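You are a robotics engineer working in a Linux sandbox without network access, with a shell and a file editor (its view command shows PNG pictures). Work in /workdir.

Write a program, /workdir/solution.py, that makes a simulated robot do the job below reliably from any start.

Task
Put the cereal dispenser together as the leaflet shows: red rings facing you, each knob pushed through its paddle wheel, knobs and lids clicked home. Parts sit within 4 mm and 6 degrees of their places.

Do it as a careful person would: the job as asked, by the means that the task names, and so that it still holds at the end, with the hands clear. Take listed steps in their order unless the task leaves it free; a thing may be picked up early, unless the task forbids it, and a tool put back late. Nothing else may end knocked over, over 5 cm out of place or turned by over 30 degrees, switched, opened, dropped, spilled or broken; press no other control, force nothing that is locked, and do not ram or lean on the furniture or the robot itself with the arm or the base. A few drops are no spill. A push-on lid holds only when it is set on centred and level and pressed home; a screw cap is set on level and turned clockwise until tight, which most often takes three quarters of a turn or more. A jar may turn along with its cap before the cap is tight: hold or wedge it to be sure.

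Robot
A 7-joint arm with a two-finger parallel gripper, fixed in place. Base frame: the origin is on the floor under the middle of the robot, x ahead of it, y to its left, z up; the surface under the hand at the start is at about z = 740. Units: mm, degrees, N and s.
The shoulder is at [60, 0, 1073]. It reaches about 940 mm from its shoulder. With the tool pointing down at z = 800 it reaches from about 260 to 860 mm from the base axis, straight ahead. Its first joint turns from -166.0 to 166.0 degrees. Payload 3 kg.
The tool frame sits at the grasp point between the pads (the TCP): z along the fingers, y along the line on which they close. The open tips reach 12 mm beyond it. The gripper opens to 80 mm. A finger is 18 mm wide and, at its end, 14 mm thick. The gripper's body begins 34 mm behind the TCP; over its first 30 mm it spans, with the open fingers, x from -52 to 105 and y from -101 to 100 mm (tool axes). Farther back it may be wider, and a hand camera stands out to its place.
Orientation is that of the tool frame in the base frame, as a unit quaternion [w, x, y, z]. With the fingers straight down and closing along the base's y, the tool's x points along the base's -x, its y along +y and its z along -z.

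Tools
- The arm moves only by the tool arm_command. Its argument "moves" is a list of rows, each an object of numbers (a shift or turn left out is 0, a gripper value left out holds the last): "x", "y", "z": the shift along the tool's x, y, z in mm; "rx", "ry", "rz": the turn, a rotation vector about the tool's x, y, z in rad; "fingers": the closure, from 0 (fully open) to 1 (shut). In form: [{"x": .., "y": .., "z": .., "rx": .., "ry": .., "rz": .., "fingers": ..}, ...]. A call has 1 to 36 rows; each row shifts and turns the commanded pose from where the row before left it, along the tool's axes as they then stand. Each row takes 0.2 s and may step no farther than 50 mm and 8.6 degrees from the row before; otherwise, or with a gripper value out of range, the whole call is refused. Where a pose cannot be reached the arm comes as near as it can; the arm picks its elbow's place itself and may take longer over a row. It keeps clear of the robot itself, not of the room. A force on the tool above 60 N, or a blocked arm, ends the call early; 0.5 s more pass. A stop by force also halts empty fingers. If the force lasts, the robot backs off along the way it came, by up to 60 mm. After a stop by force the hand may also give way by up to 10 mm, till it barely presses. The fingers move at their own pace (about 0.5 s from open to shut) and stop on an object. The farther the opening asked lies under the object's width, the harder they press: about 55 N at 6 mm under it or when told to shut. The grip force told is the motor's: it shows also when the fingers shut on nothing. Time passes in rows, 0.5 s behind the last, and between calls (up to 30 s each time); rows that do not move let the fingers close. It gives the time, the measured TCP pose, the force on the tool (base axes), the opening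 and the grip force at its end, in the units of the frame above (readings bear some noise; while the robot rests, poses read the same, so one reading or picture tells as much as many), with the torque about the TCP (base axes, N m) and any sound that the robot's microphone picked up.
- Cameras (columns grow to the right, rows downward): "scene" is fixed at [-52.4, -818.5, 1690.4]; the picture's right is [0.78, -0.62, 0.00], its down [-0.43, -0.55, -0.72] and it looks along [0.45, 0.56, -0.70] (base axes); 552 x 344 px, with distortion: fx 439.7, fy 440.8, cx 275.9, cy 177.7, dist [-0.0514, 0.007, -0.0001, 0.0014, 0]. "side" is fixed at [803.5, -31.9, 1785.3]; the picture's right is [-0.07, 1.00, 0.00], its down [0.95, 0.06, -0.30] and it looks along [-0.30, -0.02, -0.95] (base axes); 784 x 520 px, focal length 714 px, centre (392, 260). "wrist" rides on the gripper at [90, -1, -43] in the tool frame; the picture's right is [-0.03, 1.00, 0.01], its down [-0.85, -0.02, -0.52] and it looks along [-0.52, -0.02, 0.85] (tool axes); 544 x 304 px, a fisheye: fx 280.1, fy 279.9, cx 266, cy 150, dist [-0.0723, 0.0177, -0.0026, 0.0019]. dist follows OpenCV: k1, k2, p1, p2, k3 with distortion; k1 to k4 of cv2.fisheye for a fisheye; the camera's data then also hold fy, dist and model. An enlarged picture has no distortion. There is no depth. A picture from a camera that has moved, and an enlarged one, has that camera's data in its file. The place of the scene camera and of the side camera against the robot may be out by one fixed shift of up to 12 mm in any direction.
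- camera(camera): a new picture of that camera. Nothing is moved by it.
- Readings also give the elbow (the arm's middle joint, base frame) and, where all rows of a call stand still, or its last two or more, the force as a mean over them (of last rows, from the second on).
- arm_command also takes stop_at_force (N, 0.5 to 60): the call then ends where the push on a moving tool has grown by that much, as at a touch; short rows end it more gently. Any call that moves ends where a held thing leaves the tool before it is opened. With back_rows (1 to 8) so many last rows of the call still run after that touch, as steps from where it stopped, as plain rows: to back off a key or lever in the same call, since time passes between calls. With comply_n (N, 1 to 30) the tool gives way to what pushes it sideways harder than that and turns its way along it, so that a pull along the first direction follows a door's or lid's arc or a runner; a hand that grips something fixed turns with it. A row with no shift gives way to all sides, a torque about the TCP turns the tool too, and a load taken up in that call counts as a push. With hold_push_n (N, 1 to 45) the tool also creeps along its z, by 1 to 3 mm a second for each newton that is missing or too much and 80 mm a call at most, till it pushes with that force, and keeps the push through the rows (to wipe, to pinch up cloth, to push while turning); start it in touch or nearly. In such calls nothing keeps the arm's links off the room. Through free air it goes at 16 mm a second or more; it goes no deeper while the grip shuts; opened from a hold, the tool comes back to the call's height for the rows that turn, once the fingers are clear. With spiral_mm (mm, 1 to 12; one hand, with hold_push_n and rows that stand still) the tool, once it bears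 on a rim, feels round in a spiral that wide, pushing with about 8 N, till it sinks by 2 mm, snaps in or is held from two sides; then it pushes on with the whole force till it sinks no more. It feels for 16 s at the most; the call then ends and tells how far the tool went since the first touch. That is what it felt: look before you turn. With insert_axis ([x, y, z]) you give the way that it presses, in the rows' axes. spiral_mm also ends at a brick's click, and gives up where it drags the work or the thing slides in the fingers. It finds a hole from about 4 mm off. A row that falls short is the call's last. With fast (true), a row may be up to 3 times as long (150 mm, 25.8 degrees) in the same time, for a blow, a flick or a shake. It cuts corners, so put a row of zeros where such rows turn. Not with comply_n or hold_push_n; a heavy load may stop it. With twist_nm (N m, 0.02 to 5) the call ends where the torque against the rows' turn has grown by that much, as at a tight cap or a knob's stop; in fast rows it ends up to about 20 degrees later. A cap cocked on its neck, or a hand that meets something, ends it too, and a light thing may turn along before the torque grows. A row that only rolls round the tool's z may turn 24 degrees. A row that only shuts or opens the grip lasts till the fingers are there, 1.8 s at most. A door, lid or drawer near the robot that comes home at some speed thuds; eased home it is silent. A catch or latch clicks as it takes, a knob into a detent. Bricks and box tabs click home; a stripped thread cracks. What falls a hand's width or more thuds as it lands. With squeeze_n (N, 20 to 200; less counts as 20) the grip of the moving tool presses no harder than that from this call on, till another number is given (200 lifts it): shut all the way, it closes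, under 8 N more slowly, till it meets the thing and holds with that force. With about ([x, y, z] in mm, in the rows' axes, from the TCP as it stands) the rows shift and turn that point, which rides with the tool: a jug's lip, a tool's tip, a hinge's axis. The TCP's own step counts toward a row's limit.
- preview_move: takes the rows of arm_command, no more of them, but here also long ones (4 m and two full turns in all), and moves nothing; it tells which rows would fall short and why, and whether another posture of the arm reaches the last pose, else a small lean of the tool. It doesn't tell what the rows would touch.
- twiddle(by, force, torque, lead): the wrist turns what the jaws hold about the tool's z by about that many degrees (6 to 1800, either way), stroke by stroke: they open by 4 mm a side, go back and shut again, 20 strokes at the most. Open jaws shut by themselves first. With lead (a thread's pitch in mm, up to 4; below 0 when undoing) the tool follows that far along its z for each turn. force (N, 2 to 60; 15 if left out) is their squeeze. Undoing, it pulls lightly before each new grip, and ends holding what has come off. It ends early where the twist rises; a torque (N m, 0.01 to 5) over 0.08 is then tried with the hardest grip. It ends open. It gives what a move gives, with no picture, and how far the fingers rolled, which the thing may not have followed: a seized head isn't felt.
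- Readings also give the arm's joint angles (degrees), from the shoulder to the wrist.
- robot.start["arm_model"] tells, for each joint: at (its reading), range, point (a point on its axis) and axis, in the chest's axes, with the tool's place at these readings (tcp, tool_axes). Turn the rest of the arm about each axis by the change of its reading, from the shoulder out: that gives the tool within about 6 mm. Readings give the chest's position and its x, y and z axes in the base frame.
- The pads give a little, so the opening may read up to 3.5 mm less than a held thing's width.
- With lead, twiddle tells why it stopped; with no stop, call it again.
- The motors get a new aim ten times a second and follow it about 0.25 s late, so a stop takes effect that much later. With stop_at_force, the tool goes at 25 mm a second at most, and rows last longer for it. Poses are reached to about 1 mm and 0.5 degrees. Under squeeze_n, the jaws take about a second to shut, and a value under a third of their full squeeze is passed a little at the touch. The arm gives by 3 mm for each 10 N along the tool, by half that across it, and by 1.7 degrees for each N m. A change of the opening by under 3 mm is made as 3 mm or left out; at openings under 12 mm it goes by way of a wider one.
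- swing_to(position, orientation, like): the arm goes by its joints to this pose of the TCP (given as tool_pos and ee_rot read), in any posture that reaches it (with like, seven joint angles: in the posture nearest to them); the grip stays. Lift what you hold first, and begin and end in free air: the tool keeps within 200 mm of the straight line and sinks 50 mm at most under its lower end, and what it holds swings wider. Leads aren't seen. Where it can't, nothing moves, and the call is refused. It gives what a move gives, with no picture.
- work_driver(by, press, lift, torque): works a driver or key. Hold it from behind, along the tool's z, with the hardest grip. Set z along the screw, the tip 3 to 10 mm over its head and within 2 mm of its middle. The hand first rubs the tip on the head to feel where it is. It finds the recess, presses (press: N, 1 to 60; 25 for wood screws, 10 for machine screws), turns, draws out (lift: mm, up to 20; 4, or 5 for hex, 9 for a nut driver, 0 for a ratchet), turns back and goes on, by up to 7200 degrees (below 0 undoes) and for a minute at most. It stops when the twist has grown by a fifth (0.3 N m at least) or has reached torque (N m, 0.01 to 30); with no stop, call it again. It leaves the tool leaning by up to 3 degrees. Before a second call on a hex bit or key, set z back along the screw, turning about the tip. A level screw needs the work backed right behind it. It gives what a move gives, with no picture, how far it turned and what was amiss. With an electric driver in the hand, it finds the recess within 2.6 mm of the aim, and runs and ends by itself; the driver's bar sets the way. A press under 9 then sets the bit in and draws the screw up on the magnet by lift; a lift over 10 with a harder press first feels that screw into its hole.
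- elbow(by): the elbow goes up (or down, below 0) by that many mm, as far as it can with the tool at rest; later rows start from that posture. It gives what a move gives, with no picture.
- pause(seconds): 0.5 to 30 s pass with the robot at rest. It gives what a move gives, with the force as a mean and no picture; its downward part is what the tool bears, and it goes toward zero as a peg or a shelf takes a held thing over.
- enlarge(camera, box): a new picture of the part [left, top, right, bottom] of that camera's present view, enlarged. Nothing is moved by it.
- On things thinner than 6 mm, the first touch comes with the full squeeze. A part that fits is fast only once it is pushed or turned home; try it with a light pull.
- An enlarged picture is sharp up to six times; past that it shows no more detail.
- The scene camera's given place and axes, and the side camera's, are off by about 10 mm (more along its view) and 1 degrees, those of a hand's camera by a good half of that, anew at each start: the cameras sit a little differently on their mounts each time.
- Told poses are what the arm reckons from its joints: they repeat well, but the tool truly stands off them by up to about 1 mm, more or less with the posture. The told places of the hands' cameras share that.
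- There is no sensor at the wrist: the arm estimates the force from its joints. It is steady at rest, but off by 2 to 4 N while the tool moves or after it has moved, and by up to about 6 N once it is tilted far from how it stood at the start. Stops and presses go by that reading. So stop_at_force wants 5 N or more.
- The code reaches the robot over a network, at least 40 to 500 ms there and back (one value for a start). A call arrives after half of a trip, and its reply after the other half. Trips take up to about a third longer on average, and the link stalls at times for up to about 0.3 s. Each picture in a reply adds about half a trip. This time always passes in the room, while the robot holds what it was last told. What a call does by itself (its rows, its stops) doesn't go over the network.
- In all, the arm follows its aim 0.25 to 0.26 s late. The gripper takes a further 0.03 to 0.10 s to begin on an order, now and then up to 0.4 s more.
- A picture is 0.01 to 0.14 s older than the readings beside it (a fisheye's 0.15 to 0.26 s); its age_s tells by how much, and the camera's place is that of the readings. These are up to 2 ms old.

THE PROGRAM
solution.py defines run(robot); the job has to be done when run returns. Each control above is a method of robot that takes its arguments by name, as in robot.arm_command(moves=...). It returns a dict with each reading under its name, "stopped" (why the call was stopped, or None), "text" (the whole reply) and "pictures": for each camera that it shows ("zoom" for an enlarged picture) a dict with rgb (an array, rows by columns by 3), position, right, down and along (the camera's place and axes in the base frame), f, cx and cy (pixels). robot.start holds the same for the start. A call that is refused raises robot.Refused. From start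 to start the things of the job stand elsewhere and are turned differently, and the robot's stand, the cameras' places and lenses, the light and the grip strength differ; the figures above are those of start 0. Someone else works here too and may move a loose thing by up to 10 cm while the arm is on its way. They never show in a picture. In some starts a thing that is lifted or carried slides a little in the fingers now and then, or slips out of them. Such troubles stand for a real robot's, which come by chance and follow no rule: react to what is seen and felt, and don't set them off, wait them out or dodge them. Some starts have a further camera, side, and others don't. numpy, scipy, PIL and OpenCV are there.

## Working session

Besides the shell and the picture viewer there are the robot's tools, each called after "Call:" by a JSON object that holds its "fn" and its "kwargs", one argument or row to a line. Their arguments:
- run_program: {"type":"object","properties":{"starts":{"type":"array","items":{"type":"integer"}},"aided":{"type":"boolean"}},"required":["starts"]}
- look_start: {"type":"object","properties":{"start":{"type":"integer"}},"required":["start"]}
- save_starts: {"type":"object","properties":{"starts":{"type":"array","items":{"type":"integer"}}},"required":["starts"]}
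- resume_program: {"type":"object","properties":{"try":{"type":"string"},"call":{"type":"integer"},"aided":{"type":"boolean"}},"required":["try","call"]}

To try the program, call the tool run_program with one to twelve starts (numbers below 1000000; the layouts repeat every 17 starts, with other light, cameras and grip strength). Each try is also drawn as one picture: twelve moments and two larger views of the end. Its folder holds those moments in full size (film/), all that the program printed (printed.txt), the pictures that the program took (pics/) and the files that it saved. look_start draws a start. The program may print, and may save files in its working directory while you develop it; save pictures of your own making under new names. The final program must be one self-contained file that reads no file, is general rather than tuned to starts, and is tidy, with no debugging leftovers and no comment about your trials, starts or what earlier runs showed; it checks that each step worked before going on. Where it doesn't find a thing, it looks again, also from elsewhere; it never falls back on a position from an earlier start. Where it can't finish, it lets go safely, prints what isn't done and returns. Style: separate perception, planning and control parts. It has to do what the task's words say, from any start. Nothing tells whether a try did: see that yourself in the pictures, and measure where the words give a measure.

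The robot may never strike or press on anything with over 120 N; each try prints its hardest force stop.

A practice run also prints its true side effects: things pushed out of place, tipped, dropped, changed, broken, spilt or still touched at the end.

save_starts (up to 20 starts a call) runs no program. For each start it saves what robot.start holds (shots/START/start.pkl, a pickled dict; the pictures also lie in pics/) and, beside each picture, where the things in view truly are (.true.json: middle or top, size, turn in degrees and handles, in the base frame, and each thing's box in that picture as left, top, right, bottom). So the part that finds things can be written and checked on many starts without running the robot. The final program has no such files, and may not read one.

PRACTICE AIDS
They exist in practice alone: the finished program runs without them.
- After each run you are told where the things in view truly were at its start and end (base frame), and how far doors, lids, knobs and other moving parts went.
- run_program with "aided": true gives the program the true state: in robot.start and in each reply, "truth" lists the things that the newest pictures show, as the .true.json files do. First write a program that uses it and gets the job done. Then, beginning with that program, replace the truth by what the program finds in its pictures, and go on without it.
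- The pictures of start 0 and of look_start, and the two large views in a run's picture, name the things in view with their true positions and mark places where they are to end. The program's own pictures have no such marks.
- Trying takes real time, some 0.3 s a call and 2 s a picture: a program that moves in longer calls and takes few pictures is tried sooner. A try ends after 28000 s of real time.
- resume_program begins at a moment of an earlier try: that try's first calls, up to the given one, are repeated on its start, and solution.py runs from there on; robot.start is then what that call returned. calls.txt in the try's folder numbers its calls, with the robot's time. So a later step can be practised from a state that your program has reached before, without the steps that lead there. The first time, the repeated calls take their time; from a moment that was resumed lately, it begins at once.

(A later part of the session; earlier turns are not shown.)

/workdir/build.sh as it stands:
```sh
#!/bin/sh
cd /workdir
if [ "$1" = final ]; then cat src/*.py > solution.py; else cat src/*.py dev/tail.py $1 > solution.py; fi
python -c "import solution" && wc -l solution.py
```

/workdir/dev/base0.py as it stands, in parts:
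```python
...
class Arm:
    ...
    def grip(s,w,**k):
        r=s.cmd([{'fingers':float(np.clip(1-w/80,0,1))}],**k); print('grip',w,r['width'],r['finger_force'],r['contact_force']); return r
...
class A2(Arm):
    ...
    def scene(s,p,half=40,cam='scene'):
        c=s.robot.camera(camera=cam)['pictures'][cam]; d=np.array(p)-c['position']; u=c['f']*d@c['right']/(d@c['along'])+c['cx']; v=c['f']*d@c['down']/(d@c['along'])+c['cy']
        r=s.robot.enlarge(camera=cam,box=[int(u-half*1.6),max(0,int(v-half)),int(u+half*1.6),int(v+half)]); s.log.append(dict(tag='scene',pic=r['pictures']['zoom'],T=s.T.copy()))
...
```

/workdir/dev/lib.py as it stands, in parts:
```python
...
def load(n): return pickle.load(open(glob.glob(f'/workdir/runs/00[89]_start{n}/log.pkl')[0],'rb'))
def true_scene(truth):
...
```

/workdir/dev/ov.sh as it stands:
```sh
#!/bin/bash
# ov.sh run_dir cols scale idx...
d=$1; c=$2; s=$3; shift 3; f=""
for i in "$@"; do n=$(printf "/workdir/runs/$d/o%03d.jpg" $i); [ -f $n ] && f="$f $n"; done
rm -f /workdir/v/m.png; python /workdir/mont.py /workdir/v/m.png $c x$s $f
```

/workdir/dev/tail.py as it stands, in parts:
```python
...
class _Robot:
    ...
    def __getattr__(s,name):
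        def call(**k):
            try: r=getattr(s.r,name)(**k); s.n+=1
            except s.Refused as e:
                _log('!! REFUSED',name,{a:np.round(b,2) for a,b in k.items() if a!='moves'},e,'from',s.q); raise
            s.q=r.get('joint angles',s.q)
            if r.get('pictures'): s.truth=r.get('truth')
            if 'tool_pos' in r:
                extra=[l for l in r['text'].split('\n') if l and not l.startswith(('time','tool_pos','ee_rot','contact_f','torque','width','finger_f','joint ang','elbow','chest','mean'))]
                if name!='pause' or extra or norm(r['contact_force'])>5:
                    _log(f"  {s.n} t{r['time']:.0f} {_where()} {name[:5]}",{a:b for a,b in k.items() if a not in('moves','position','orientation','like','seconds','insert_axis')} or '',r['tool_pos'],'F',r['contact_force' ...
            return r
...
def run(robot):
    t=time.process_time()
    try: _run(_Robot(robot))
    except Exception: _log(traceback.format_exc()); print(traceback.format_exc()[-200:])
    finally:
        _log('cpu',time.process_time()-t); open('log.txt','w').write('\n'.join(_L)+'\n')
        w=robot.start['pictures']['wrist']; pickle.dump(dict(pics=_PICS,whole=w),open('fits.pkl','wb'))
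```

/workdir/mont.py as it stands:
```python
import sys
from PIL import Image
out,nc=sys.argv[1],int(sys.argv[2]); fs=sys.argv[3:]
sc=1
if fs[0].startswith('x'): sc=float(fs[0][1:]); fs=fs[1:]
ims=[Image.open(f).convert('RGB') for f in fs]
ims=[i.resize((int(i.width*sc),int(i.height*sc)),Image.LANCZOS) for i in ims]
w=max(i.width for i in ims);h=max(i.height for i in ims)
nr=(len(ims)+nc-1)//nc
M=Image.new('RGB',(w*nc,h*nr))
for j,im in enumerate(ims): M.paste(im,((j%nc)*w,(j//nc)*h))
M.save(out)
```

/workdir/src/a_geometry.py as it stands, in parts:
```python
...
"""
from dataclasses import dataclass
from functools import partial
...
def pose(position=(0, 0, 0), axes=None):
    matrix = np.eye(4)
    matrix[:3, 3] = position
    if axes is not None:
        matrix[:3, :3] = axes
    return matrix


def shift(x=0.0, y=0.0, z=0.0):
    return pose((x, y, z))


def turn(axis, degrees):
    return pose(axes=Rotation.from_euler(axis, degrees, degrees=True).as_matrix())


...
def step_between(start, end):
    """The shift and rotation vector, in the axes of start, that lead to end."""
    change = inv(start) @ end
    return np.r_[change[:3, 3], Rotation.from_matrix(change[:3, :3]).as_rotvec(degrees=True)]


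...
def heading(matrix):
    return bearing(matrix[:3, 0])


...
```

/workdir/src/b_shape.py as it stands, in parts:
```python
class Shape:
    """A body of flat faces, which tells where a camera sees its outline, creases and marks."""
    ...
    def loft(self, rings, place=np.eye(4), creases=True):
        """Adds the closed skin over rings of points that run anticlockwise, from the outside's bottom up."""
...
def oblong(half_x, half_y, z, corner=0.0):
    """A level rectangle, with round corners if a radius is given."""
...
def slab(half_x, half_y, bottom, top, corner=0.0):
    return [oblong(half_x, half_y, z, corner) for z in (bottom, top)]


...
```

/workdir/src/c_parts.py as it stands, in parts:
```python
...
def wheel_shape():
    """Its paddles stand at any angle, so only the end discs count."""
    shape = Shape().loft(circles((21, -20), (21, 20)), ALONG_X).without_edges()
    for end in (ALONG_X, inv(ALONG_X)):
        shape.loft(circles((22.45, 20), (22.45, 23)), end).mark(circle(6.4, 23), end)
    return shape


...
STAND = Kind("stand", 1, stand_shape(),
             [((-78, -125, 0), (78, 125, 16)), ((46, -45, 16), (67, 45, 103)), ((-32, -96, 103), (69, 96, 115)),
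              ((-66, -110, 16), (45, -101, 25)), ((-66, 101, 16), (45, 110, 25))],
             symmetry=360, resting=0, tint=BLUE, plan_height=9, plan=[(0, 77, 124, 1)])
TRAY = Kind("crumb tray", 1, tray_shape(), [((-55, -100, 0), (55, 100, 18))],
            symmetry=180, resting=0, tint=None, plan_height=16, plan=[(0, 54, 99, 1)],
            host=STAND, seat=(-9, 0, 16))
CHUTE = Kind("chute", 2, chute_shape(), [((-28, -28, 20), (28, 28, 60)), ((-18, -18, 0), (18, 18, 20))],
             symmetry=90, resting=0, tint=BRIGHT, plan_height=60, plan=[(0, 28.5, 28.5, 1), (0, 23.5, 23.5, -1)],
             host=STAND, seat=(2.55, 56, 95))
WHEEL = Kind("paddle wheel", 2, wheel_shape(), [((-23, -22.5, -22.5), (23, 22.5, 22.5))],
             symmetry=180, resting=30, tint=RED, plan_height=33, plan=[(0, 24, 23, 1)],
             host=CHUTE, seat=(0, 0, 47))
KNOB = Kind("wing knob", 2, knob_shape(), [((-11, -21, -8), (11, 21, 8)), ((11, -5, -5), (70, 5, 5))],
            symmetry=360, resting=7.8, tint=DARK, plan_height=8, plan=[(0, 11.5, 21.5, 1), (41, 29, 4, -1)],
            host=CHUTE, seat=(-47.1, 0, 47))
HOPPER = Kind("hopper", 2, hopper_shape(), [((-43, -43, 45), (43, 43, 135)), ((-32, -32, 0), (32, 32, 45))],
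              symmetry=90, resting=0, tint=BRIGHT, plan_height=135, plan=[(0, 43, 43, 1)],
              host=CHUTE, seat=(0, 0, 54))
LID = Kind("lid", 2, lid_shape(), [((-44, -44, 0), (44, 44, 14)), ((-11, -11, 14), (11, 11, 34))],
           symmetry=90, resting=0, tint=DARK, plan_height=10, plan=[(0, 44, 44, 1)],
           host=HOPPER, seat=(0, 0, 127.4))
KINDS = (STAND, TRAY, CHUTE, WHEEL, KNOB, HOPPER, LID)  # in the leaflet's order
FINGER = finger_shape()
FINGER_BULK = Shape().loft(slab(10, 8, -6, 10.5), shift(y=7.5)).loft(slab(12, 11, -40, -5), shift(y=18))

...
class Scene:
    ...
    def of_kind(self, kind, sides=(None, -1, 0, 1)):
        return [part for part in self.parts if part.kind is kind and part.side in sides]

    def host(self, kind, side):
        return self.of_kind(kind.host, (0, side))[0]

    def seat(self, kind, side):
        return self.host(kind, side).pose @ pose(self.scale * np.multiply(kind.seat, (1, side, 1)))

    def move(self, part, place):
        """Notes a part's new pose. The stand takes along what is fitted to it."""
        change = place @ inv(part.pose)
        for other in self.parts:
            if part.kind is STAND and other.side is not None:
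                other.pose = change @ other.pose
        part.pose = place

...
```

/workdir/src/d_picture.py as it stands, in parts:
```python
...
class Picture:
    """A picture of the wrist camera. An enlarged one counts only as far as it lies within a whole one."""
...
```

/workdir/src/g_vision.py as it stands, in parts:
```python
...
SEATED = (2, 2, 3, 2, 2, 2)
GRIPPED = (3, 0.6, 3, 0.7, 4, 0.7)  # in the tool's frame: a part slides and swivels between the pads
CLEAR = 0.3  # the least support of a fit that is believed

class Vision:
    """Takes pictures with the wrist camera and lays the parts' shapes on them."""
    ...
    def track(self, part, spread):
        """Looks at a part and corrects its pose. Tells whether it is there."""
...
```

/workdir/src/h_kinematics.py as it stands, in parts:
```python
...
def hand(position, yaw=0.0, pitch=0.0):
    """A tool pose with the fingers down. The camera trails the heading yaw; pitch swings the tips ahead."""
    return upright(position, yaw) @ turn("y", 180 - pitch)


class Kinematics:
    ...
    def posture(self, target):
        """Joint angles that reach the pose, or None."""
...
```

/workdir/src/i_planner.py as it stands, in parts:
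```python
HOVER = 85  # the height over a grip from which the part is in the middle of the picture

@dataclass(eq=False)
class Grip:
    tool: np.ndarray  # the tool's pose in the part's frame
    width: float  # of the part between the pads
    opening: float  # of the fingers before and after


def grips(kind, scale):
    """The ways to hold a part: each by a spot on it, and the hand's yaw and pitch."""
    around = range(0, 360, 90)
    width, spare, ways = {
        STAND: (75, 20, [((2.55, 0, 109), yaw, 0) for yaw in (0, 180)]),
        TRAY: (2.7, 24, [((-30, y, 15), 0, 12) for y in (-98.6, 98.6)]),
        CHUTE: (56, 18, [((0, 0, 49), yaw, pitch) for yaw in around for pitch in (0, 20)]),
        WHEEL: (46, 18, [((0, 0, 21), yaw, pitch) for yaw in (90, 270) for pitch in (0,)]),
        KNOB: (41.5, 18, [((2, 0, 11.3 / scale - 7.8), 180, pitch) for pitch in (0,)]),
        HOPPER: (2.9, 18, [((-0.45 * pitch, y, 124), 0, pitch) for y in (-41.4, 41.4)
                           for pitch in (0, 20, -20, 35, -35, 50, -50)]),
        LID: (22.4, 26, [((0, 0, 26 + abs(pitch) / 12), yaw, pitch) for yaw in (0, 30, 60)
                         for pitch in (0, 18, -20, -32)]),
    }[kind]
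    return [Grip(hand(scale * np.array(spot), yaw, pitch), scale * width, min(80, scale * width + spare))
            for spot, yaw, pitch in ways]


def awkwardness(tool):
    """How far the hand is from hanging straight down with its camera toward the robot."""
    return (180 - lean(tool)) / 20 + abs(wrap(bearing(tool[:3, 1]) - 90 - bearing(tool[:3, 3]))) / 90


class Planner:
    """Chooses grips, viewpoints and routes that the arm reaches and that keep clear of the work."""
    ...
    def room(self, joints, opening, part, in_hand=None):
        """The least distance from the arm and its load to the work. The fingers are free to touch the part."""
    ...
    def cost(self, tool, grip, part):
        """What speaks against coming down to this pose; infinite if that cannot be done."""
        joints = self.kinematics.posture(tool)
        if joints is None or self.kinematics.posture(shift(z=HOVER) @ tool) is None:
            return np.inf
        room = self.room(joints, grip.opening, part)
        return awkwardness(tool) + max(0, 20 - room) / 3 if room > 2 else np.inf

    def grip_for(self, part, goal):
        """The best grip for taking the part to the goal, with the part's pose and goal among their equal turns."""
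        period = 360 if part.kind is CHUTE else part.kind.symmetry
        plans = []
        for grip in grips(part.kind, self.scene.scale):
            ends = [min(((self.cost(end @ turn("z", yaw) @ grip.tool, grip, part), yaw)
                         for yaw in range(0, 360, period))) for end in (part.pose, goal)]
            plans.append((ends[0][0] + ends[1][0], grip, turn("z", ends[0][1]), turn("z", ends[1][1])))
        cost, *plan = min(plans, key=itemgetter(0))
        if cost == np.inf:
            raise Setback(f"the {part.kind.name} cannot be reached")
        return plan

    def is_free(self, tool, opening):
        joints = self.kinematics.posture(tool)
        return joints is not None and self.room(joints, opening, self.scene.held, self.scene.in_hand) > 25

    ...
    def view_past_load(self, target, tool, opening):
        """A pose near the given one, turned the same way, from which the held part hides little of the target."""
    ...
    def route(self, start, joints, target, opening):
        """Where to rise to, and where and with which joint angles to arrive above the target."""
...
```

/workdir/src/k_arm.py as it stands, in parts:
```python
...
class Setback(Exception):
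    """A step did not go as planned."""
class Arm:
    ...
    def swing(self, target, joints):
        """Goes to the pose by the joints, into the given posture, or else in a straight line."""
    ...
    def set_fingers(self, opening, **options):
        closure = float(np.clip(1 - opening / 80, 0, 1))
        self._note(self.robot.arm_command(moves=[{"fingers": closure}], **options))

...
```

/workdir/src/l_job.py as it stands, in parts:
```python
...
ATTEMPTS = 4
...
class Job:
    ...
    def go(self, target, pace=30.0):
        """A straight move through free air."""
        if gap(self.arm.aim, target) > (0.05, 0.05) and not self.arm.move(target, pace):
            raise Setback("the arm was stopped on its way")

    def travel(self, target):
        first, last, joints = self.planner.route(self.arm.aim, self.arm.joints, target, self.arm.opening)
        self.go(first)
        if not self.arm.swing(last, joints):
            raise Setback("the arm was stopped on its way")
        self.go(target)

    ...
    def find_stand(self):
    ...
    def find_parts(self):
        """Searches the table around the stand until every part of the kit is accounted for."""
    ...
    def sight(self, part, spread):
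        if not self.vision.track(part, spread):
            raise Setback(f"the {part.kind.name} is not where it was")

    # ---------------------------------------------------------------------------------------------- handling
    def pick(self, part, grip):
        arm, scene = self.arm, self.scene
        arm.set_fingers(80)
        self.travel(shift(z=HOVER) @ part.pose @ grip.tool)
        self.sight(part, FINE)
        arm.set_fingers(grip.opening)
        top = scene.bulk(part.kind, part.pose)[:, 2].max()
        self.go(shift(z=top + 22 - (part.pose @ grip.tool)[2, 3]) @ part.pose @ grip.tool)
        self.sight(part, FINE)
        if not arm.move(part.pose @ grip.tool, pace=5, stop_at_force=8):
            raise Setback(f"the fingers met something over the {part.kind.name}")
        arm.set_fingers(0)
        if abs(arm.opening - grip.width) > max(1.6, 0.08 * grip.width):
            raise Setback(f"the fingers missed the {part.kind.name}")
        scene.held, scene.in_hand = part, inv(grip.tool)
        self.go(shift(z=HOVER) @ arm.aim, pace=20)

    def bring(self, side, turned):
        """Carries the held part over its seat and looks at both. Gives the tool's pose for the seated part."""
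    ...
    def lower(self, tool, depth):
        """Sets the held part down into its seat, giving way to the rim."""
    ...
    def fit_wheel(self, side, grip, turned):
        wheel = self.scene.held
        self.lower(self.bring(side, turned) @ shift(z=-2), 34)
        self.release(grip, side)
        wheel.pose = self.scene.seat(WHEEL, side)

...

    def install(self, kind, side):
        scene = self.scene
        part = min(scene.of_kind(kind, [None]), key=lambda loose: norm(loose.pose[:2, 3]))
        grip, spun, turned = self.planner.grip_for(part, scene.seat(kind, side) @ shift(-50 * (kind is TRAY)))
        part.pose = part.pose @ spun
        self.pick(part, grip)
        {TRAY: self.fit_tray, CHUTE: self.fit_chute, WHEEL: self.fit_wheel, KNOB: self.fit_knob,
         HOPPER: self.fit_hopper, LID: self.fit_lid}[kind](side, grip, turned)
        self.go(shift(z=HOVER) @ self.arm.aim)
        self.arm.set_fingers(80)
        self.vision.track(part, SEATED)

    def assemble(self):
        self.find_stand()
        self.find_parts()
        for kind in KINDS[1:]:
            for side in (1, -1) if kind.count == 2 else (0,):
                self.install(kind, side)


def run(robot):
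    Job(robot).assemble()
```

Call:
{"fn": "run_program", "kwargs": {
  "starts": [0],
  "aided": true
}}

```text
start 0: the program ran to its end; ended at 100 s after 87 calls; force stops 0; side effects: cd tray is still touched; picture: runs/012_start0/film.png
truly, at the start (base frame, mm): dispenser stand middle [599.0, -103.0, 798.0], turned -96.0 degrees; crumb tray middle [417.0, -48.0, 749.0], turned 81.0 degrees; chute middle [417.0, 179.0, 770.0], turned -95.0 degrees; paddle wheel middle [549.0, 245.0, 770.0], turned 87.0 degrees; clear hopper middle [658.0, 156.0, 808.0], turned -23.0 degrees; chute middle [461.0, 256.0, 770.0], turned -74.0 degrees; paddle wheel middle [544.0, 165.0, 770.0], turned 87.0 degrees; clear hopper middle [669.0, 302.0, 808.0], turned 43.0 degrees; wing knob middle [389.0, -242.0, 748.0], turned -118.0 degrees; square lid middle [595.0, -339.0, 757.0], turned -96.0 degrees; wing knob middle [317.0, -316.0, 748.0], turned -92.0 degrees; square lid middle [425.0, -343.0, 757.0], turned -105.0 degrees; wheel rest middle [547.0, 205.0, 746.0], turned -93.0 degrees
truly, at the end (base frame, mm): dispenser stand middle [599.0, -103.0, 798.0], turned -96.0 degrees; crumb tray middle [417.0, -48.0, 749.0], turned 81.0 degrees; chute middle [417.0, 179.0, 770.0], turned -95.0 degrees; paddle wheel middle [549.0, 245.0, 770.0], turned 87.0 degrees; clear hopper middle [658.0, 156.0, 808.0], turned -23.0 degrees; chute middle [461.0, 256.0, 770.0], turned -74.0 degrees; paddle wheel middle [544.0, 165.0, 770.0], turned 87.0 degrees; clear hopper middle [669.0, 302.0, 808.0], turned 43.0 degrees; wing knob middle [389.0, -242.0, 748.0], turned -118.0 degrees; square lid middle [595.0, -339.0, 757.0], turned -96.0 degrees;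 wing knob middle [317.0, -316.0, 748.0], turned -92.0 degrees; square lid middle [425.0, -343.0, 757.0], turned -105.0 degrees; thumb nut middle [364.0, -480.0, 749.0], turned -75.0 degrees; thumb nut middle [306.0, -496.0, 749.0], turned -129.0 degrees; wheel rest middle [547.0, 205.0, 746.0], turned -93.0 degrees; long roller middle [447.0, -586.0, 765.0], turned 91.0 degrees
setback install/pick the fingers met something over the crumb tray
~~~~~~^^^^^^^^^^^^
  File "solution.py", line 1052, in pick
    raise Setback(f"the fingers met something over the {part.kind.name}")
<run_path>.Setback: the fingers met something over the crumb tray
```

```bash
cd /workdir && sed -n '/== crumb/,/Traceback/p' runs/012_start0/log.txt | cut -c1-220; dev/ov.sh 012_start0 3 1 11 12
```

```text
== crumb tray 0
  79 t90 install/pick arm_c  [483.3, -260.2, 1094.8] F [0.5, 1.1, -0.4] w 79.9 joints allow a turn about the tool's z of: [120.0, -210.0]
  80 t93 pick/travel swing  [370.6, -141.3, 840.8] F [-0.7, 0.9, 0.3] w 79.9 
    o11 crumb tray sup 0.42 [-0.1  0.6  0.2  0.   0.  -0.2] at [416.2 -47.4 741. ] -9.6
  83 t96 install/pick arm_c  [370.7, -141.3, 841.0] F [-0.7, 1.0, 0.3] w 26.7 joints allow a turn about the tool's z of: [170.0, -150.0]
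  84 t97 install/pick arm_c  [370.6, -139.6, 781.0] F [-1.3, 0.5, 1.1] w 26.7 joints allow a turn about the tool's z of: [290.0, -100.0]
    o12 crumb tray sup 0.39 [-0.1 -0.1  1.2  0.   0.   0.2] at [416.1 -47.5 742.2] -9.5
  87 t100 install/pick arm_c {'stop_at_force': 8} [369.8, -140.0, 758.1] F [-1.9, 1.1, 0.6] w 26.7 joints allow a turn about the tool's z of: [290.0, -140.0] | stopped in row 5: the force on the tool changed by as much a
!! SETBACK install/pick the fingers met something over the crumb tray
Traceback (most recent call last):
```

View /workdir/v/m.png

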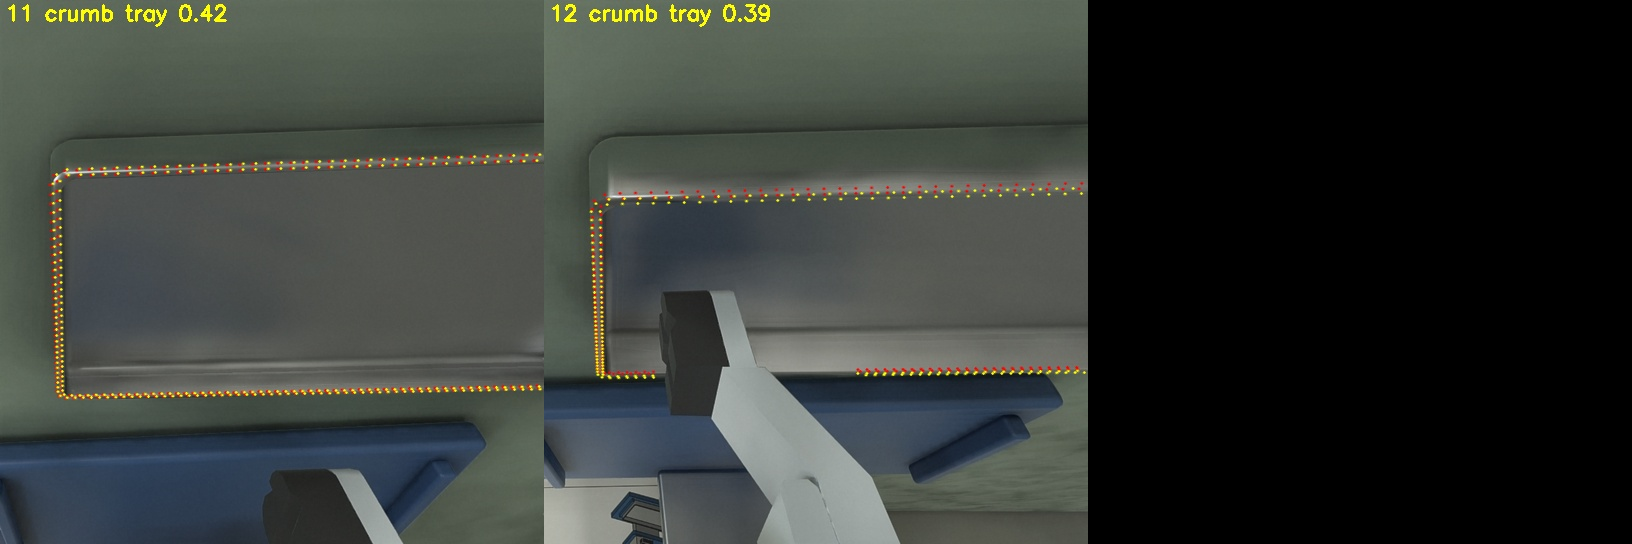

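```bash
cd /workdir && python - <<'E'
s=open('src/l_job.py').read()
s=s.replace('''        if not arm.move(part.pose @ grip.tool, pace=5, stop_at_force=8):
''','''        arm.move(part.pose @ grip.tool, pace=4, stop_at_force=8)
        short = step_between(arm.pose, part.pose @ grip.tool)[:3]
        if norm(short) > 4:
''').replace("part, inv(grip.tool)\n","part, pose(short * (1, 0, 1)) @ inv(grip.tool)\n")
open('src/l_job.py','w').write(s)
s=open('src/i_planner.py').read()
s=s.replace("(-30, y, 15)","(-30, y, 18.5)")
open('src/i_planner.py','w').write(s)
s=open('dev/tail.py').read()
s=s.replace("'joint ang'","'joint'")
open('dev/tail.py','w').write(s)
E
sed -i 's/^CLEAR = 0.3 /CLEAR = 0.22 /' src/g_vision.py; ./build.sh
```

```text
1237 solution.py
```

Call:
{"fn": "run_program", "kwargs": {
  "starts": [0],
  "aided": true
}}

```text
start 0: the program ran to its end; ended at 180 s after 157 calls; force stops 0; side effects: none; picture: runs/013_start0/film.png
truly, at the start (base frame, mm): dispenser stand middle [599.0, -103.0, 798.0], turned -96.0 degrees; crumb tray middle [417.0, -48.0, 749.0], turned 81.0 degrees; chute middle [417.0, 179.0, 770.0], turned -95.0 degrees; paddle wheel middle [549.0, 245.0, 770.0], turned 87.0 degrees; clear hopper middle [658.0, 156.0, 808.0], turned -23.0 degrees; chute middle [461.0, 256.0, 770.0], turned -74.0 degrees; paddle wheel middle [544.0, 165.0, 770.0], turned 87.0 degrees; clear hopper middle [669.0, 302.0, 808.0], turned 43.0 degrees; wing knob middle [389.0, -242.0, 748.0], turned -118.0 degrees; square lid middle [595.0, -339.0, 757.0], turned -96.0 degrees; wing knob middle [317.0, -316.0, 748.0], turned -92.0 degrees; square lid middle [425.0, -343.0, 757.0], turned -105.0 degrees; wheel rest middle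 [547.0, 205.0, 746.0], turned -93.0 degrees
truly, at the end (base frame, mm): dispenser stand middle [599.0, -103.0, 798.0], turned -96.0 degrees; crumb tray middle [588.0, -102.0, 765.0], turned 84.0 degrees; chute middle [607.0, -48.0, 865.0], turned -96.0 degrees; paddle wheel middle [549.0, 245.0, 770.0], turned 87.0 degrees; clear hopper middle [658.0, 156.0, 808.0], turned -23.0 degrees; chute middle [596.0, -160.0, 865.0], turned -96.0 degrees; paddle wheel middle [544.0, 165.0, 770.0], turned 87.0 degrees; clear hopper middle [669.0, 302.0, 808.0], turned 43.0 degrees; wing knob middle [389.0, -242.0, 748.0], turned -118.0 degrees; square lid middle [595.0, -339.0, 757.0], turned -96.0 degrees; wing knob middle [317.0, -316.0, 748.0], turned -92.0 degrees; square lid middle [425.0, -343.0, 757.0], turned -105.0 degrees; leaflet middle [817.0, -271.0, 868.0], turned -94.0 degrees; wheel rest middle [547.0, 205.0, 746.0], turned -93.0 degrees
setback install the paddle wheel cannot be reached
^^^^^^^^^^^^^^^^^^^^^^^^^^^^^^^^^^^^^^^
  File "solution.py", line 824, in grip_for
    raise Setback(f"the {part.kind.name} cannot be reached")
<run_path>.Setback: the paddle wheel cannot be reached
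```

```bash
cd /workdir && sed -n '/== crumb/,/== paddle/p' runs/013_start0/log.txt | grep -v "pick\|travel" | cut -c1-170 | head -34; python - <<'E'
s=open('src/i_planner.py').read()
a=s.index('@dataclass(eq=False)\nclass Grip'); b=s.index('def awkwardness')
s=s[:a]+'''@dataclass(eq=False)
class Grip:
    tool: np.ndarray  # the tool's pose in the part's frame
    width: float  # of the part between the pads
    opening: float  # of the fingers before and after
    drop: float  # how far over its seat the part is let go, where the fingers cannot follow it


def grips(kind, scale):
    """The ways to hold a part."""
    def grip(spot, yaw, pitch, width, drop=0.0):
        return Grip(hand(scale * np.array(spot), yaw, pitch), scale * width, min(80, scale * width + 20), drop)

    if kind is STAND:  # by the bridge between its holes
        return [grip((2.55, 0, 109), yaw, 0, 75) for yaw in (0, 180)]
    if kind is TRAY:  # by a side wall, short of the shelf
        return [grip((-30, y, 18.5), 0, 12, 2.7) for y in (-98.6, 98.6)]
    if kind is CHUTE:
        return [grip((0, 0, 49), 0, pitch, 56) for pitch in (0, 20, -20)]
    if kind is WHEEL:  # by its two ends, or by the rim of one
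        return [grip((0, 0, 21), 90, 0, 46, drop=4)] + [grip((-19, 0, 1), 0, pitch, 45, drop=26) for pitch in (0, 18)]
    if kind is KNOB:  # with the camera over the shaft
        return [grip((2, 0, 11.3 / scale - 7.8), 180, 0, 41.5)]
    if kind is HOPPER:  # by a wall, toward the corner over which the hand leans
        return [grip((-0.45 * pitch, y, 124), 0, pitch, 2.9)
                for y, pitch in product((-41.4, 41.4), (0, 20, -20, 35, -35, 50, -50))]
    return [grip((0, 0, 27 + abs(pitch) / 12), yaw, pitch, 22.4)
            for yaw, pitch in product((0, 30, 60), (0, 18, -20, -32))]


'''+s[b:]
a=s.index('        period = 360 if'); b=s.index('        cost, *plan')
s=s[:a]+'''        turns = [turn("z", yaw) for yaw in range(0, 360, part.kind.symmetry)]
        plans = []
        for grip in grips(part.kind, self.scene.scale):
            taking, giving = ([(self.cost(end @ spin @ grip.tool, grip, part), spin) for spin in turns]
                              for end in (part.pose, shift(z=grip.drop) @ goal))
            for (first, spun), (second, turned) in product(taking, giving):
                if spun is turned or part.kind is not CHUTE:
                    plans.append((first + second + grip.drop / 8, replace(grip, tool=spun @ grip.tool), turned @ inv(spun)))
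'''+s[b:]
s=s.replace("with the part's pose and goal among their equal turns.","and the turn about z with which to leave it there.")
open('src/i_planner.py','w').write(s)
s=open('src/l_job.py').read()
s=s.replace("grip, spun, turned =","grip, turned =").replace("        part.pose = part.pose @ spun\n","")
s=s.replace("self.lower(self.bring(side, turned) @ shift(z=-2), 34)","self.lower(shift(z=grip.drop) @ self.bring(side, turned), 37 - grip.drop)")
open('src/l_job.py','w').write(s)
E
sed -i 's/^from dataclasses import dataclass/from dataclasses import dataclass, replace/' src/a_geometry.py; sed -i 's/; print(traceback.format_exc()\[-200:\])/; print(traceback.format_exc()[-90:])/' dev/tail.py; ./build.sh
```

```text
== crumb tray 0
    o11 crumb tray sup 0.41 [-0.2  0.7  0.2  0.   0.  -0.2] at [416.2 -47.4 741.1] -9.6
    o12 crumb tray sup 0.38 [-0.4 -0.5  1.1  0.   0.   0.3] at [415.8 -47.8 742.2] -9.3
    o13 stand sup 0.49 [0.8 0.6 0.3 0.  0.  0. ] at [ 599.7 -101.7  741.7] -6.0
    o14 crumb tray* sup 0.61 [ 0.7 -0.   0.6  0.9  0.7 -0.5] at [468.  -88.1 888.5] -5.7
  94 t105 install/fit_tray arm_c  [431.1, -184.1, 799.2] F [-1.5, 0.5, -1.2] w 2.7 
  95 t107 install/fit_tray arm_c  [500.8, -191.3, 799.1] F [-2.6, 0.1, -2.5] w 2.7 
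  96 t107 fit_tray/lower arm_c  [500.8, -191.2, 796.1] F [-1.9, 0.5, -1.0] w 2.7 
  97 t108 fit_tray/lower arm_c  [500.6, -191.5, 791.2] F [-2.6, -0.6, -1.8] w 2.7 
  98 t110 fit_tray/lower arm_c {'stop_at_force': 12, 'comply_n': 3} [500.8, -191.6, 777.3] F [-1.5, 1.1, 1.5] w 2.7 stopped in row 5: the force on the tool changed by as 
  99 t111 fit_tray/release arm_c  [500.8, -191.6, 777.2] F [-0.8, 1.0, 0.8] w 26.6 
  100 t112 install/fit_tray arm_c  [486.4, -189.8, 806.8] F [-0.1, 0.0, -0.8] w 26.6 
  101 t113 install/fit_tray arm_c  [486.2, -189.9, 807.4] F [-0.5, 0.2, -0.8] w 79.9 
  102 t115 install/fit_tray arm_c  [455.9, -86.2, 801.4] F [-2.2, 0.4, 0.0] w 79.9 
  103 t115 install/fit_tray arm_c  [455.2, -86.3, 775.6] F [-1.3, 0.8, 0.2] w 79.9 
  104 t120 install/fit_tray arm_c {'stop_at_force': 7} [521.8, -93.2, 775.6] F [-2.6, 1.5, -1.3] w 79.9 stopped in row 19: the force on the tool changed by as much as was
  105 t121 install/fit_tray arm_c  [494.6, -90.8, 795.7] F [-1.6, 0.7, 0.1] w 79.9 
  106 t122 install arm_c  [494.6, -90.0, 881.1] F [-1.1, 0.7, -1.3] w 79.9 
  107 t123 install arm_c  [494.9, -90.5, 881.0] F [-1.1, 0.7, -1.0] w 79.9 
    o15 crumb tray sup 0.53 [-2.1 -0.4 -0.9  0.3  0.   0.3] at [ 588.6 -100.9  757. ] -5.7
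   => off seat [-2.1 -0.4 -0.9] yaw 0.3 lean 0.3
== chute 1
    o16 chute sup 0.88 [ 0.1 -0.   0.2  0.   0.  -0. ] at [417.2 179.4 741.1] -4.5
    o17 chute sup 0.83 [ 0.1  0.5 -0.   0.   0.  -0. ] at [417.3 179.8 741.1] -4.5
    o18 stand sup 0.50 [-0.9 -1.   0.   0.   0.   0.1] at [ 598.7 -102.6  741.7] -6.0
    o19 chute* sup 0.86 [ 0.3  0.  -0.1  0.3 -0.3 -0.1] at [ 538.5 -116.1  972.7] -6.1
  125 t142 fit_chute/lower arm_c  [606.8, -45.5, 996.5] F [-0.9, -0.5, 0.0] w 56.3 
  126 t143 fit_chute/lower arm_c  [607.6, -45.5, 910.1] F [-0.1, 0.0, 0.0] w 56.3 
  127 t146 fit_chute/lower arm_c {'stop_at_force': 12, 'comply_n': 3} [607.7, -46.0, 885.4] F [0.5, -0.5, 8.6] w 56.3 
  128 t147 fit_chute/release arm_c  [607.6, -46.0, 885.3] F [-0.1, 1.2, 0.3] w 74.3 
  129 t148 install arm_c  [607.1, -46.3, 966.3] F [-0.9, -0.3, 0.3] w 74.3 
  130 t149 install arm_c  [607.3, -46.1, 966.3] F [-1.0, -0.3, 0.5] w 79.9 
    o20 chute sup 0.83 [-0.4  0.2 -0.1  0.1  0.2 -0. ] at [607.2 -46.6 836.8] -6.1
   => off seat [ 0.1  0.2 -0.6] yaw -0.1 lean 0.2
1243 solution.py
```

Call:
{"fn": "run_program", "kwargs": {
  "starts": [0],
  "aided": true
}}

```text
start 0: the program ran to its end; ended at 135 s after 113 calls; force stops 0; side effects: none; picture: runs/014_start0/film.png
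truly, at the start (base frame, mm): dispenser stand middle [599.0, -103.0, 798.0], turned -96.0 degrees; crumb tray middle [417.0, -48.0, 749.0], turned 81.0 degrees; chute middle [417.0, 179.0, 770.0], turned -95.0 degrees; paddle wheel middle [549.0, 245.0, 770.0], turned 87.0 degrees; clear hopper middle [658.0, 156.0, 808.0], turned -23.0 degrees; chute middle [461.0, 256.0, 770.0], turned -74.0 degrees; paddle wheel middle [544.0, 165.0, 770.0], turned 87.0 degrees; clear hopper middle [669.0, 302.0, 808.0], turned 43.0 degrees; wing knob middle [389.0, -242.0, 748.0], turned -118.0 degrees; square lid middle [595.0, -339.0, 757.0], turned -96.0 degrees; wing knob middle [317.0, -316.0, 748.0], turned -92.0 degrees; square lid middle [425.0, -343.0, 757.0], turned -105.0 degrees; wheel rest middle [547.0, 205.0, 746.0], turned -93.0 degrees
truly, at the end (base frame, mm): dispenser stand middle [599.0, -103.0, 798.0], turned -96.0 degrees; crumb tray middle [588.0, -103.0, 765.0], turned 84.0 degrees; chute middle [368.0, 90.0, 770.0], turned -95.0 degrees; paddle wheel middle [549.0, 245.0, 770.0], turned 87.0 degrees; clear hopper middle [658.0, 156.0, 808.0], turned -23.0 degrees; chute middle [461.0, 256.0, 770.0], turned -74.0 degrees; paddle wheel middle [544.0, 165.0, 770.0], turned 87.0 degrees; clear hopper middle [669.0, 302.0, 808.0], turned 43.0 degrees; wing knob middle [389.0, -242.0, 748.0], turned -118.0 degrees; square lid middle [595.0, -339.0, 757.0], turned -96.0 degrees; wing knob middle [317.0, -316.0, 748.0], turned -92.0 degrees; square lid middle [425.0, -343.0, 757.0], turned -105.0 degrees; wheel rest middle [547.0, 205.0, 746.0], turned -93.0 degrees
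setback pick/sight the chute is not where it was
 {part.kind.name} is not where it was")
<run_path>.Setback: the chute is not where it was
```

```bash
cd /workdir && python - <<'E'
s=open('src/l_job.py').read()
a=s.index('    def install(')
s=s[:a]+'''    def install(self, kind, side):
        scene = self.scene
        if not scene.held:
            part = min(scene.of_kind(kind, [None]), key=lambda loose: norm(loose.pose[:2, 3]))
            self.grip, self.turned = self.planner.grip_for(part, scene.seat(kind, side) @ shift(-50 * (kind is TRAY)))
            self.pick(part, self.grip)
        part = scene.held
        {TRAY: self.fit_tray, CHUTE: self.fit_chute, WHEEL: self.fit_wheel, KNOB: self.fit_knob,
         HOPPER: self.fit_hopper, LID: self.fit_lid}[kind](side, self.grip, self.turned)
        self.go(shift(z=HOVER) @ self.arm.aim)
        self.arm.set_fingers(80)
        self.vision.track(part, SEATED)

    def still_to_do(self):
        return [(kind, side) for kind in KINDS for side in ((1, -1) if kind.count == 2 else (0,))
                if not self.scene.of_kind(kind, [side])]

    def recover(self):
        scene, arm = self.scene, self.arm
        if not scene.held:
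            arm.set_fingers(max(arm.opening + 10, 30))
        arm.move(shift(z=40) @ arm.aim)
        if not scene.held:
            scene.parts = [part for part in scene.parts if part.side is not None]
            self.find_parts()

    def assemble(self):
        self.find_stand()
        self.find_parts()
        for _ in range(ATTEMPTS):
            try:
                for kind, side in self.still_to_do():
                    self.install(kind, side)
                return
            except Setback:
                self.recover()


def run(robot):
    Job(robot).assemble()
'''
s=s.replace('''            raise Setback("the arm was stopped on its way")

    def travel''','''            self.check_hold()
            raise Setback("the arm was stopped on its way")

    def check_hold(self):
        scene, part = self.scene, self.scene.held
        if part and self.arm.opening < self.grip.width / 2:
            scene.parts.remove(part)
            scene.held = scene.in_hand = None
            raise Setback(f"the {part.kind.name} slipped out of the fingers")

    def travel''').replace('''        if not self.arm.swing(last, joints):
''','''        if not self.arm.swing(last, joints):
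            self.check_hold()
''').replace('''        if not self.vision.track(part, spread):
''','''        if not self.vision.track(part, spread):
            self.check_hold()
''')
open('src/l_job.py','w').write(s)
E
./build.sh
```

```text
1272 solution.py
```

Call:
{"fn": "run_program", "kwargs": {
  "starts": [0],
  "aided": true
}}

```text
start 0: the program ran to its end; ended at 400 s after 344 calls; force stops 0; side effects: none; picture: runs/015_start0/film.png
truly, at the start (base frame, mm): dispenser stand middle [599.0, -103.0, 798.0], turned -96.0 degrees; crumb tray middle [417.0, -48.0, 749.0], turned 81.0 degrees; chute middle [417.0, 179.0, 770.0], turned -95.0 degrees; paddle wheel middle [549.0, 245.0, 770.0], turned 87.0 degrees; clear hopper middle [658.0, 156.0, 808.0], turned -23.0 degrees; chute middle [461.0, 256.0, 770.0], turned -74.0 degrees; paddle wheel middle [544.0, 165.0, 770.0], turned 87.0 degrees; clear hopper middle [669.0, 302.0, 808.0], turned 43.0 degrees; wing knob middle [389.0, -242.0, 748.0], turned -118.0 degrees; square lid middle [595.0, -339.0, 757.0], turned -96.0 degrees; wing knob middle [317.0, -316.0, 748.0], turned -92.0 degrees; square lid middle [425.0, -343.0, 757.0], turned -105.0 degrees; wheel rest middle [547.0, 205.0, 746.0], turned -93.0 degrees
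truly, at the end (base frame, mm): dispenser stand middle [599.0, -103.0, 798.0], turned -96.0 degrees; crumb tray middle [589.0, -102.0, 765.0], turned 84.0 degrees; chute middle [608.0, -47.0, 865.0], turned -96.0 degrees; paddle wheel middle [549.0, 245.0, 770.0], turned 87.0 degrees; clear hopper middle [658.0, 156.0, 808.0], turned -23.0 degrees; chute middle [596.0, -160.0, 865.0], turned -96.0 degrees; paddle wheel middle [544.0, 165.0, 770.0], turned 87.0 degrees; clear hopper middle [669.0, 302.0, 808.0], turned 43.0 degrees; wing knob middle [389.0, -242.0, 748.0], turned -118.0 degrees; square lid middle [595.0, -339.0, 757.0], turned -96.0 degrees; wing knob middle [317.0, -316.0, 748.0], turned -92.0 degrees; square lid middle [425.0, -343.0, 757.0], turned -105.0 degrees; thumb nut middle [364.0, -480.0, 749.0], turned -75.0 degrees; leaflet middle [817.0, -271.0, 868.0], turned -94.0 degrees
setback pick/check_hold the chute slipped out of the fingers
setback install the paddle wheel cannot be reached
setback install the paddle wheel cannot be reached
setback install the paddle wheel cannot be reached
```

```bash
cd /workdir && grep -B5 -A3 "slipped" runs/015_start0/log.txt | cut -c1-220; grep "o[0-9]* chute" runs/015_start0/log.txt | head -7; cat >> dev/lib.py <<'E'
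def planner_for(sc,mount,n=0):
    v=Vision.__new__(Vision); v.mount=mount; v.scene=sc; st=pickle.load(open(f'/workdir/shots/{n}/start.pkl','rb')); v.whole=Picture(st['pictures']['wrist'])
    return Planner(st,sc,v)
E
cat > /tmp/t.py <<'E'
exec(open('/workdir/dev/lib.py').read())
cal=pickle.load(open('/tmp/cal.pkl','rb'))[0]
sc=true_scene(load(0)['truth']); sc.parts[0].side=0; pl=planner_for(sc,cal['mount']@cal['E'])
for c,s in zip(sc.of_kind(CHUTE),(1,-1)): c.pose=sc.seat(CHUTE,s); c.side=s
for w in sc.of_kind(WHEEL):
  for g in grips(WHEEL,sc.scale):
    for a in (0,180):
        o=[]
        for P in (w.pose,shift(z=g.drop)@sc.seat(WHEEL,1)):
            q=pl.kinematics.posture(P@turn('z',a)@g.tool); o.append(None if q is None else round(pl.room(q,g.opening,w),1))
        print(g.drop,a,o)
E
python /tmp/t.py
```

```text
  115 t132 install/pick arm_c  [417.8, 179.3, 823.1] F [-0.6, -1.0, -0.8] w 76.0 
    o17 chute sup 0.83 [-0.3  0.1  0.2  0.   0.   0. ] at [417.1 179.6 741.4] -4.6
  118 t136 install/pick arm_c {'stop_at_force': 8} [417.8, 179.2, 790.0] F [-0.8, -0.6, 0.2] w 76.0 
  119 t137 install/pick arm_c  [417.8, 179.3, 790.1] F [-1.0, -0.6, -0.1] w 56.3 
  120 t138 install/pick arm_c  [416.9, 179.3, 875.9] F [-0.9, 0.3, -0.8] w 0.0 stopped in row 5: the held thing left the tool; the commanded pose is now the measured one
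!! SETBACK pick/check_hold the chute slipped out of the fingers
  121 t140 recover arm_c  [416.9, 179.3, 875.8] F [-0.6, -0.2, -0.6] w 30.0 
  122 t140 recover arm_c  [416.5, 178.9, 915.0] F [-0.6, 0.6, -0.8] w 30.0 
  123 t142 find_parts/survey arm_c  [416.4, 179.0, 916.4] F [-0.5, 0.6, -1.0] w 14.0 
    o2 chute sup 0.83 [ 0.4  0.4 -0.3  0.   0.  -0.4] at [461.  256.5 741.2] 16.0
    o3 chute sup 0.84 [ 0.7 -0.8 -0.8  0.   0.  -0.4] at [417.7 179.  740.7] 85.5
    o16 chute sup 0.87 [-0.4  0.4  0.4  0.   0.  -0.1] at [417.4 179.4 741.2] -4.6
    o17 chute sup 0.83 [-0.3  0.1  0.2  0.   0.   0. ] at [417.1 179.6 741.4] -4.6
    o20 chute sup 0.82 [ 0.5 -0.1 -0.6  0.   0.  -0.2] at [461.3 256.3 740.9] 16.0
    o21 chute sup 0.84 [ 0.6 -0.5 -0.5  0.   0.  -0.2] at [416.7 179.7 741.1] 85.4
    o28 chute sup 0.86 [-0.3  0.2  0.4  0.   0.  -0.1] at [416.5 180.  741.5] -4.7
4 0 [np.float64(0.0), np.float64(4.7)]
4 180 [np.float64(0.0), np.float64(4.7)]
26 0 [np.float64(0.0), np.float64(5.3)]
26 180 [np.float64(0.0), np.float64(5.3)]
26 0 [np.float64(-1.7), np.float64(4.1)]
26 180 [np.float64(0.0), np.float64(4.1)]
4 0 [np.float64(0.0), np.float64(4.7)]
4 180 [np.float64(0.0), np.float64(4.7)]
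26 0 [np.float64(0.0), np.float64(5.3)]
26 180 [np.float64(0.0), np.float64(5.3)]
26 0 [np.float64(-21.1), np.float64(4.1)]
26 180 [np.float64(0.0), np.float64(4.1)]
```

```bash
cd /workdir && python - <<'E'
s=open('src/c_parts.py').read()
s=s.replace("FINGER_BULK = Shape().loft(slab(10, 8, -6, 10.5), shift(y=7.5)).loft(slab(12, 11, -40, -5), shift(y=18))",
'''FINGER_BULK = Shape().loft([oblong(half_x, half_y, z) + (0, y, 0) for half_x, half_y, y, z in
                            ((12, 12, 16, -40), (11, 11, 16, -22), (10, 8.5, 8, -6), (10, 8, 7.5, 10.5))])''')
s=s.replace("wheel_shape(), [((-23, -22.5, -22.5), (23, 22.5, 22.5))],","wheel_shape(), [((-23, -22, -15), (23, 22, 15)), ((-23, -15, -22), (23, 15, 22))],")
open('src/c_parts.py','w').write(s)
s=open('src/i_planner.py').read()
s=s.replace('''    def grip(spot, yaw, pitch, width, drop=0.0):
        return Grip(hand(scale * np.array(spot), yaw, pitch), scale * width, min(80, scale * width + 20), drop)''','''    def grip(spot, yaw, pitch, width, drop=0.0):
        return Grip(hand(scale * np.array(spot), yaw, pitch), scale * width, min(80, scale * width + 16), drop)''')
a=s.index('    def grip_for'); b=s.index('    def is_free')
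s=s[:a]+'''    def plan(self, kind, goal):
        """Which loose part to take to the goal, by which grip, and turned by which of its symmetries."""
        turns = [turn("z", yaw) for yaw in range(0, 360, kind.symmetry)]
        plans = []
        for grip in grips(kind, self.scene.scale):
            giving = [(self.cost(shift(z=grip.drop) @ goal @ spin @ grip.tool, grip, None), spin) for spin in turns]
            for part, spun in product(self.scene.of_kind(kind, [None]), turns):
                taking = self.cost(part.pose @ spun @ grip.tool, grip, part) + grip.drop / 8
                plans += [(taking + cost, part, replace(grip, tool=spun @ grip.tool), spin @ inv(spun))
                          for cost, spin in giving if spin is spun or kind is not CHUTE]
        cost, *plan = min(plans, key=itemgetter(0))
        if cost == np.inf:
            raise Setback(f"the {kind.name} cannot be reached")
        return plan

'''+s[b:]
open('src/i_planner.py','w').write(s)
s=open('src/l_job.py').read()
a=s.index("            part = min(scene.of_kind"); b=s.index("            self.pick(part, self.grip)")
s=s[:a]+"            part, self.grip, self.turned = self.planner.plan(kind, scene.seat(kind, side) @ shift(-50 * (kind is TRAY)))\n"+s[b:]
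open('src/l_job.py','w').write(s)
E
cat > dev/t_plan.py <<'E'
exec(open('/workdir/dev/lib.py').read())
for n in map(int,sys.argv[1:]):
    cal=pickle.load(open('/tmp/cal.pkl','rb'))[n]; t0=time.time()
    sc=true_scene(load(n)['truth']); st=sc.parts[0]; st.side=0; pl=planner_for(sc,cal['mount']@cal['E'],n)
    if abs(heading(st.pose))>90: st.pose=st.pose@turn('z',180)
    o=f'{n:2d}'
    for k in KINDS[1:]:
        o+=' |'+k.name[-5:]
        for side in ((1,-1) if k.count==2 else (0,)):
            goal=sc.seat(k,side)@shift(-50*(k is TRAY))
            try:
                part,g,tu=pl.plan(k,goal); A=part.pose@g.tool; B=shift(z=g.drop)@goal@tu@g.tool
                rs=[pl.room(pl.kinematics.posture(X),g.opening,part) for X in (A,B)]
                o+=f" p{np.degrees(np.arcsin(-A[2,0])):.0f}{'R' if g.drop>9 else ''}({rs[0]:.0f},{rs[1]:.0f})".replace('p-0','').replace('p0','')
                if k is not TRAY:
                    sc.held=part; sc.in_hand=inv(g.tool); V=pl.view_past_load(sc.host(k,side),B,g.width); H=shift(z=HOVER)@A
                    pl.route(H,pl.kinematics.posture(H),V,g.width)
            except Setback as e:
                o+=f' !!{str(e)[-12:]}'; part=sc.held or sc.of_kind(k,[None])[0]
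            sc.held=sc.in_hand=None; part.pose=sc.seat(k,side); part.side=side
    print(o,f'{time.time()-t0:.0f}s',flush=True)
E
export OMP_NUM_THREADS=1 OPENBLAS_NUM_THREADS=1; python dev/t_plan.py $(seq 0 8) > /tmp/a.txt & python dev/t_plan.py $(seq 9 16) > /tmp/b.txt; wait; cat /tmp/a.txt /tmp/b.txt
```

```text
 0 | tray p12(34,10) |chute (18,19) (61,19) |wheel R(8,4) R(29,4) | knob (20,7) (38,7) |opper (46,99) (36,24) |lid (61,9) p-20(37,8) 15s
 1 | tray p12(23,9) |chute (34,17) (32,17) |wheel (34,3) R(53,5) | knob (31,6) (39,6) |opper (93,92) !!t be reached |lid (22,8) (55,8) 12s
 2 | tray !!t be reached |chute (23,21) (31,21) |wheel R(7,3) R(30,3) | knob (27,8) (40,8) |opper (34,106) (116,27) !! for the arm |lid (53,10) p-32(30,9) 12s
 3 | tray p12(22,10) |chute (62,19) (50,19) |wheel (35,3) R(25,4) | knob (16,7) (6,7) |opper (47,99) !! for the arm p35(82,71) !! for the arm |lid (25,9) (55,9) 13s
 4 | tray p12(25,10) |chute (63,18) (17,18) |wheel (29,3) (58,3) | knob (28,7) (23,7) |opper (64,96) p20(72,55) |lid (46,9) (43,9) 12s
 5 | tray !!t be reached |chute (30,20) (35,20) |wheel R(8,3) R(41,3) | knob (41,8) !!t be reached |opper (30,104) (21,26) !! for the arm |lid (52,10) p18(24,9) 12s
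 6 | tray p12(10,9) |chute (27,17) (58,17) |wheel (4,3) R(15,5) | knob (27,6) (30,6) |opper (49,92) p20(94,53) |lid (34,8) p-20(38,6) 13s
 7 | tray p12(22,10) |chute (26,20) (83,20) |wheel (25,3) (19,3) | knob (29,8) (31,8) |opper p20(27,103) p20(127,59) !! for the arm |lid (30,10) (57,10) 12s
 8 | tray p12(23,9) |chute (58,20) (31,20) |wheel (37,3) R(57,3) | knob (18,6) !!t be reached |opper (45,106) p20(19,18) |lid (55,10) p-20(26,9) 13s
 9 | tray !!t be reached |chute (40,17) (45,17) |wheel (18,3) R(44,5) | knob (26,6) (26,6) |opper (24,92) (22,24) |lid (53,8) p-32(26,6) 13s
10 | tray p12(28,10) |chute (23,19) (36,19) |wheel (32,3) !!t be reached | knob (40,8) (10,8) |opper (159,102) p35(91,73) !! for the arm |lid (61,10) (30,10) 15s
11 | tray p12(22,10) |chute (24,19) (41,19) |wheel (35,3) R(21,4) | knob (31,7) !!t be reached |opper (23,99) (120,24) |lid (58,9) p18(20,8) 16s
12 | tray p12(23,10) |chute (36,18) (63,18) |wheel (20,3) (37,3) | knob (18,7) (12,7) |opper (23,95) (123,24) !! for the arm |lid (55,8) (26,8) 14s
13 | tray p12(30,11) |chute (29,19) (31,19) |wheel (31,3) R(35,4) | knob (20,7) (11,7) |opper (30,100) (40,24) |lid (61,9) (28,9) 14s
14 | tray p12(11,10) |chute (23,17) (40,17) |wheel (23,3) (40,3) | knob (30,6) (13,6) |opper (32,94) (143,24) !! for the arm |lid (25,8) p-20(30,7) !! for the arm 13s
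15 | tray p12(8,9) |chute (24,17) (30,17) |wheel (3,3) !!t be reached | knob (23,6) !!t be reached |opper (40,91) (147,24) |lid (53,8) (17,8) 12s
16 | tray p12(8,9) |chute (22,21) (42,21) |wheel (31,3) R(52,3) | knob (27,8) (3,8) |opper (37,107) (165,27) |lid (63,10) p-20(45,9) 16s
```

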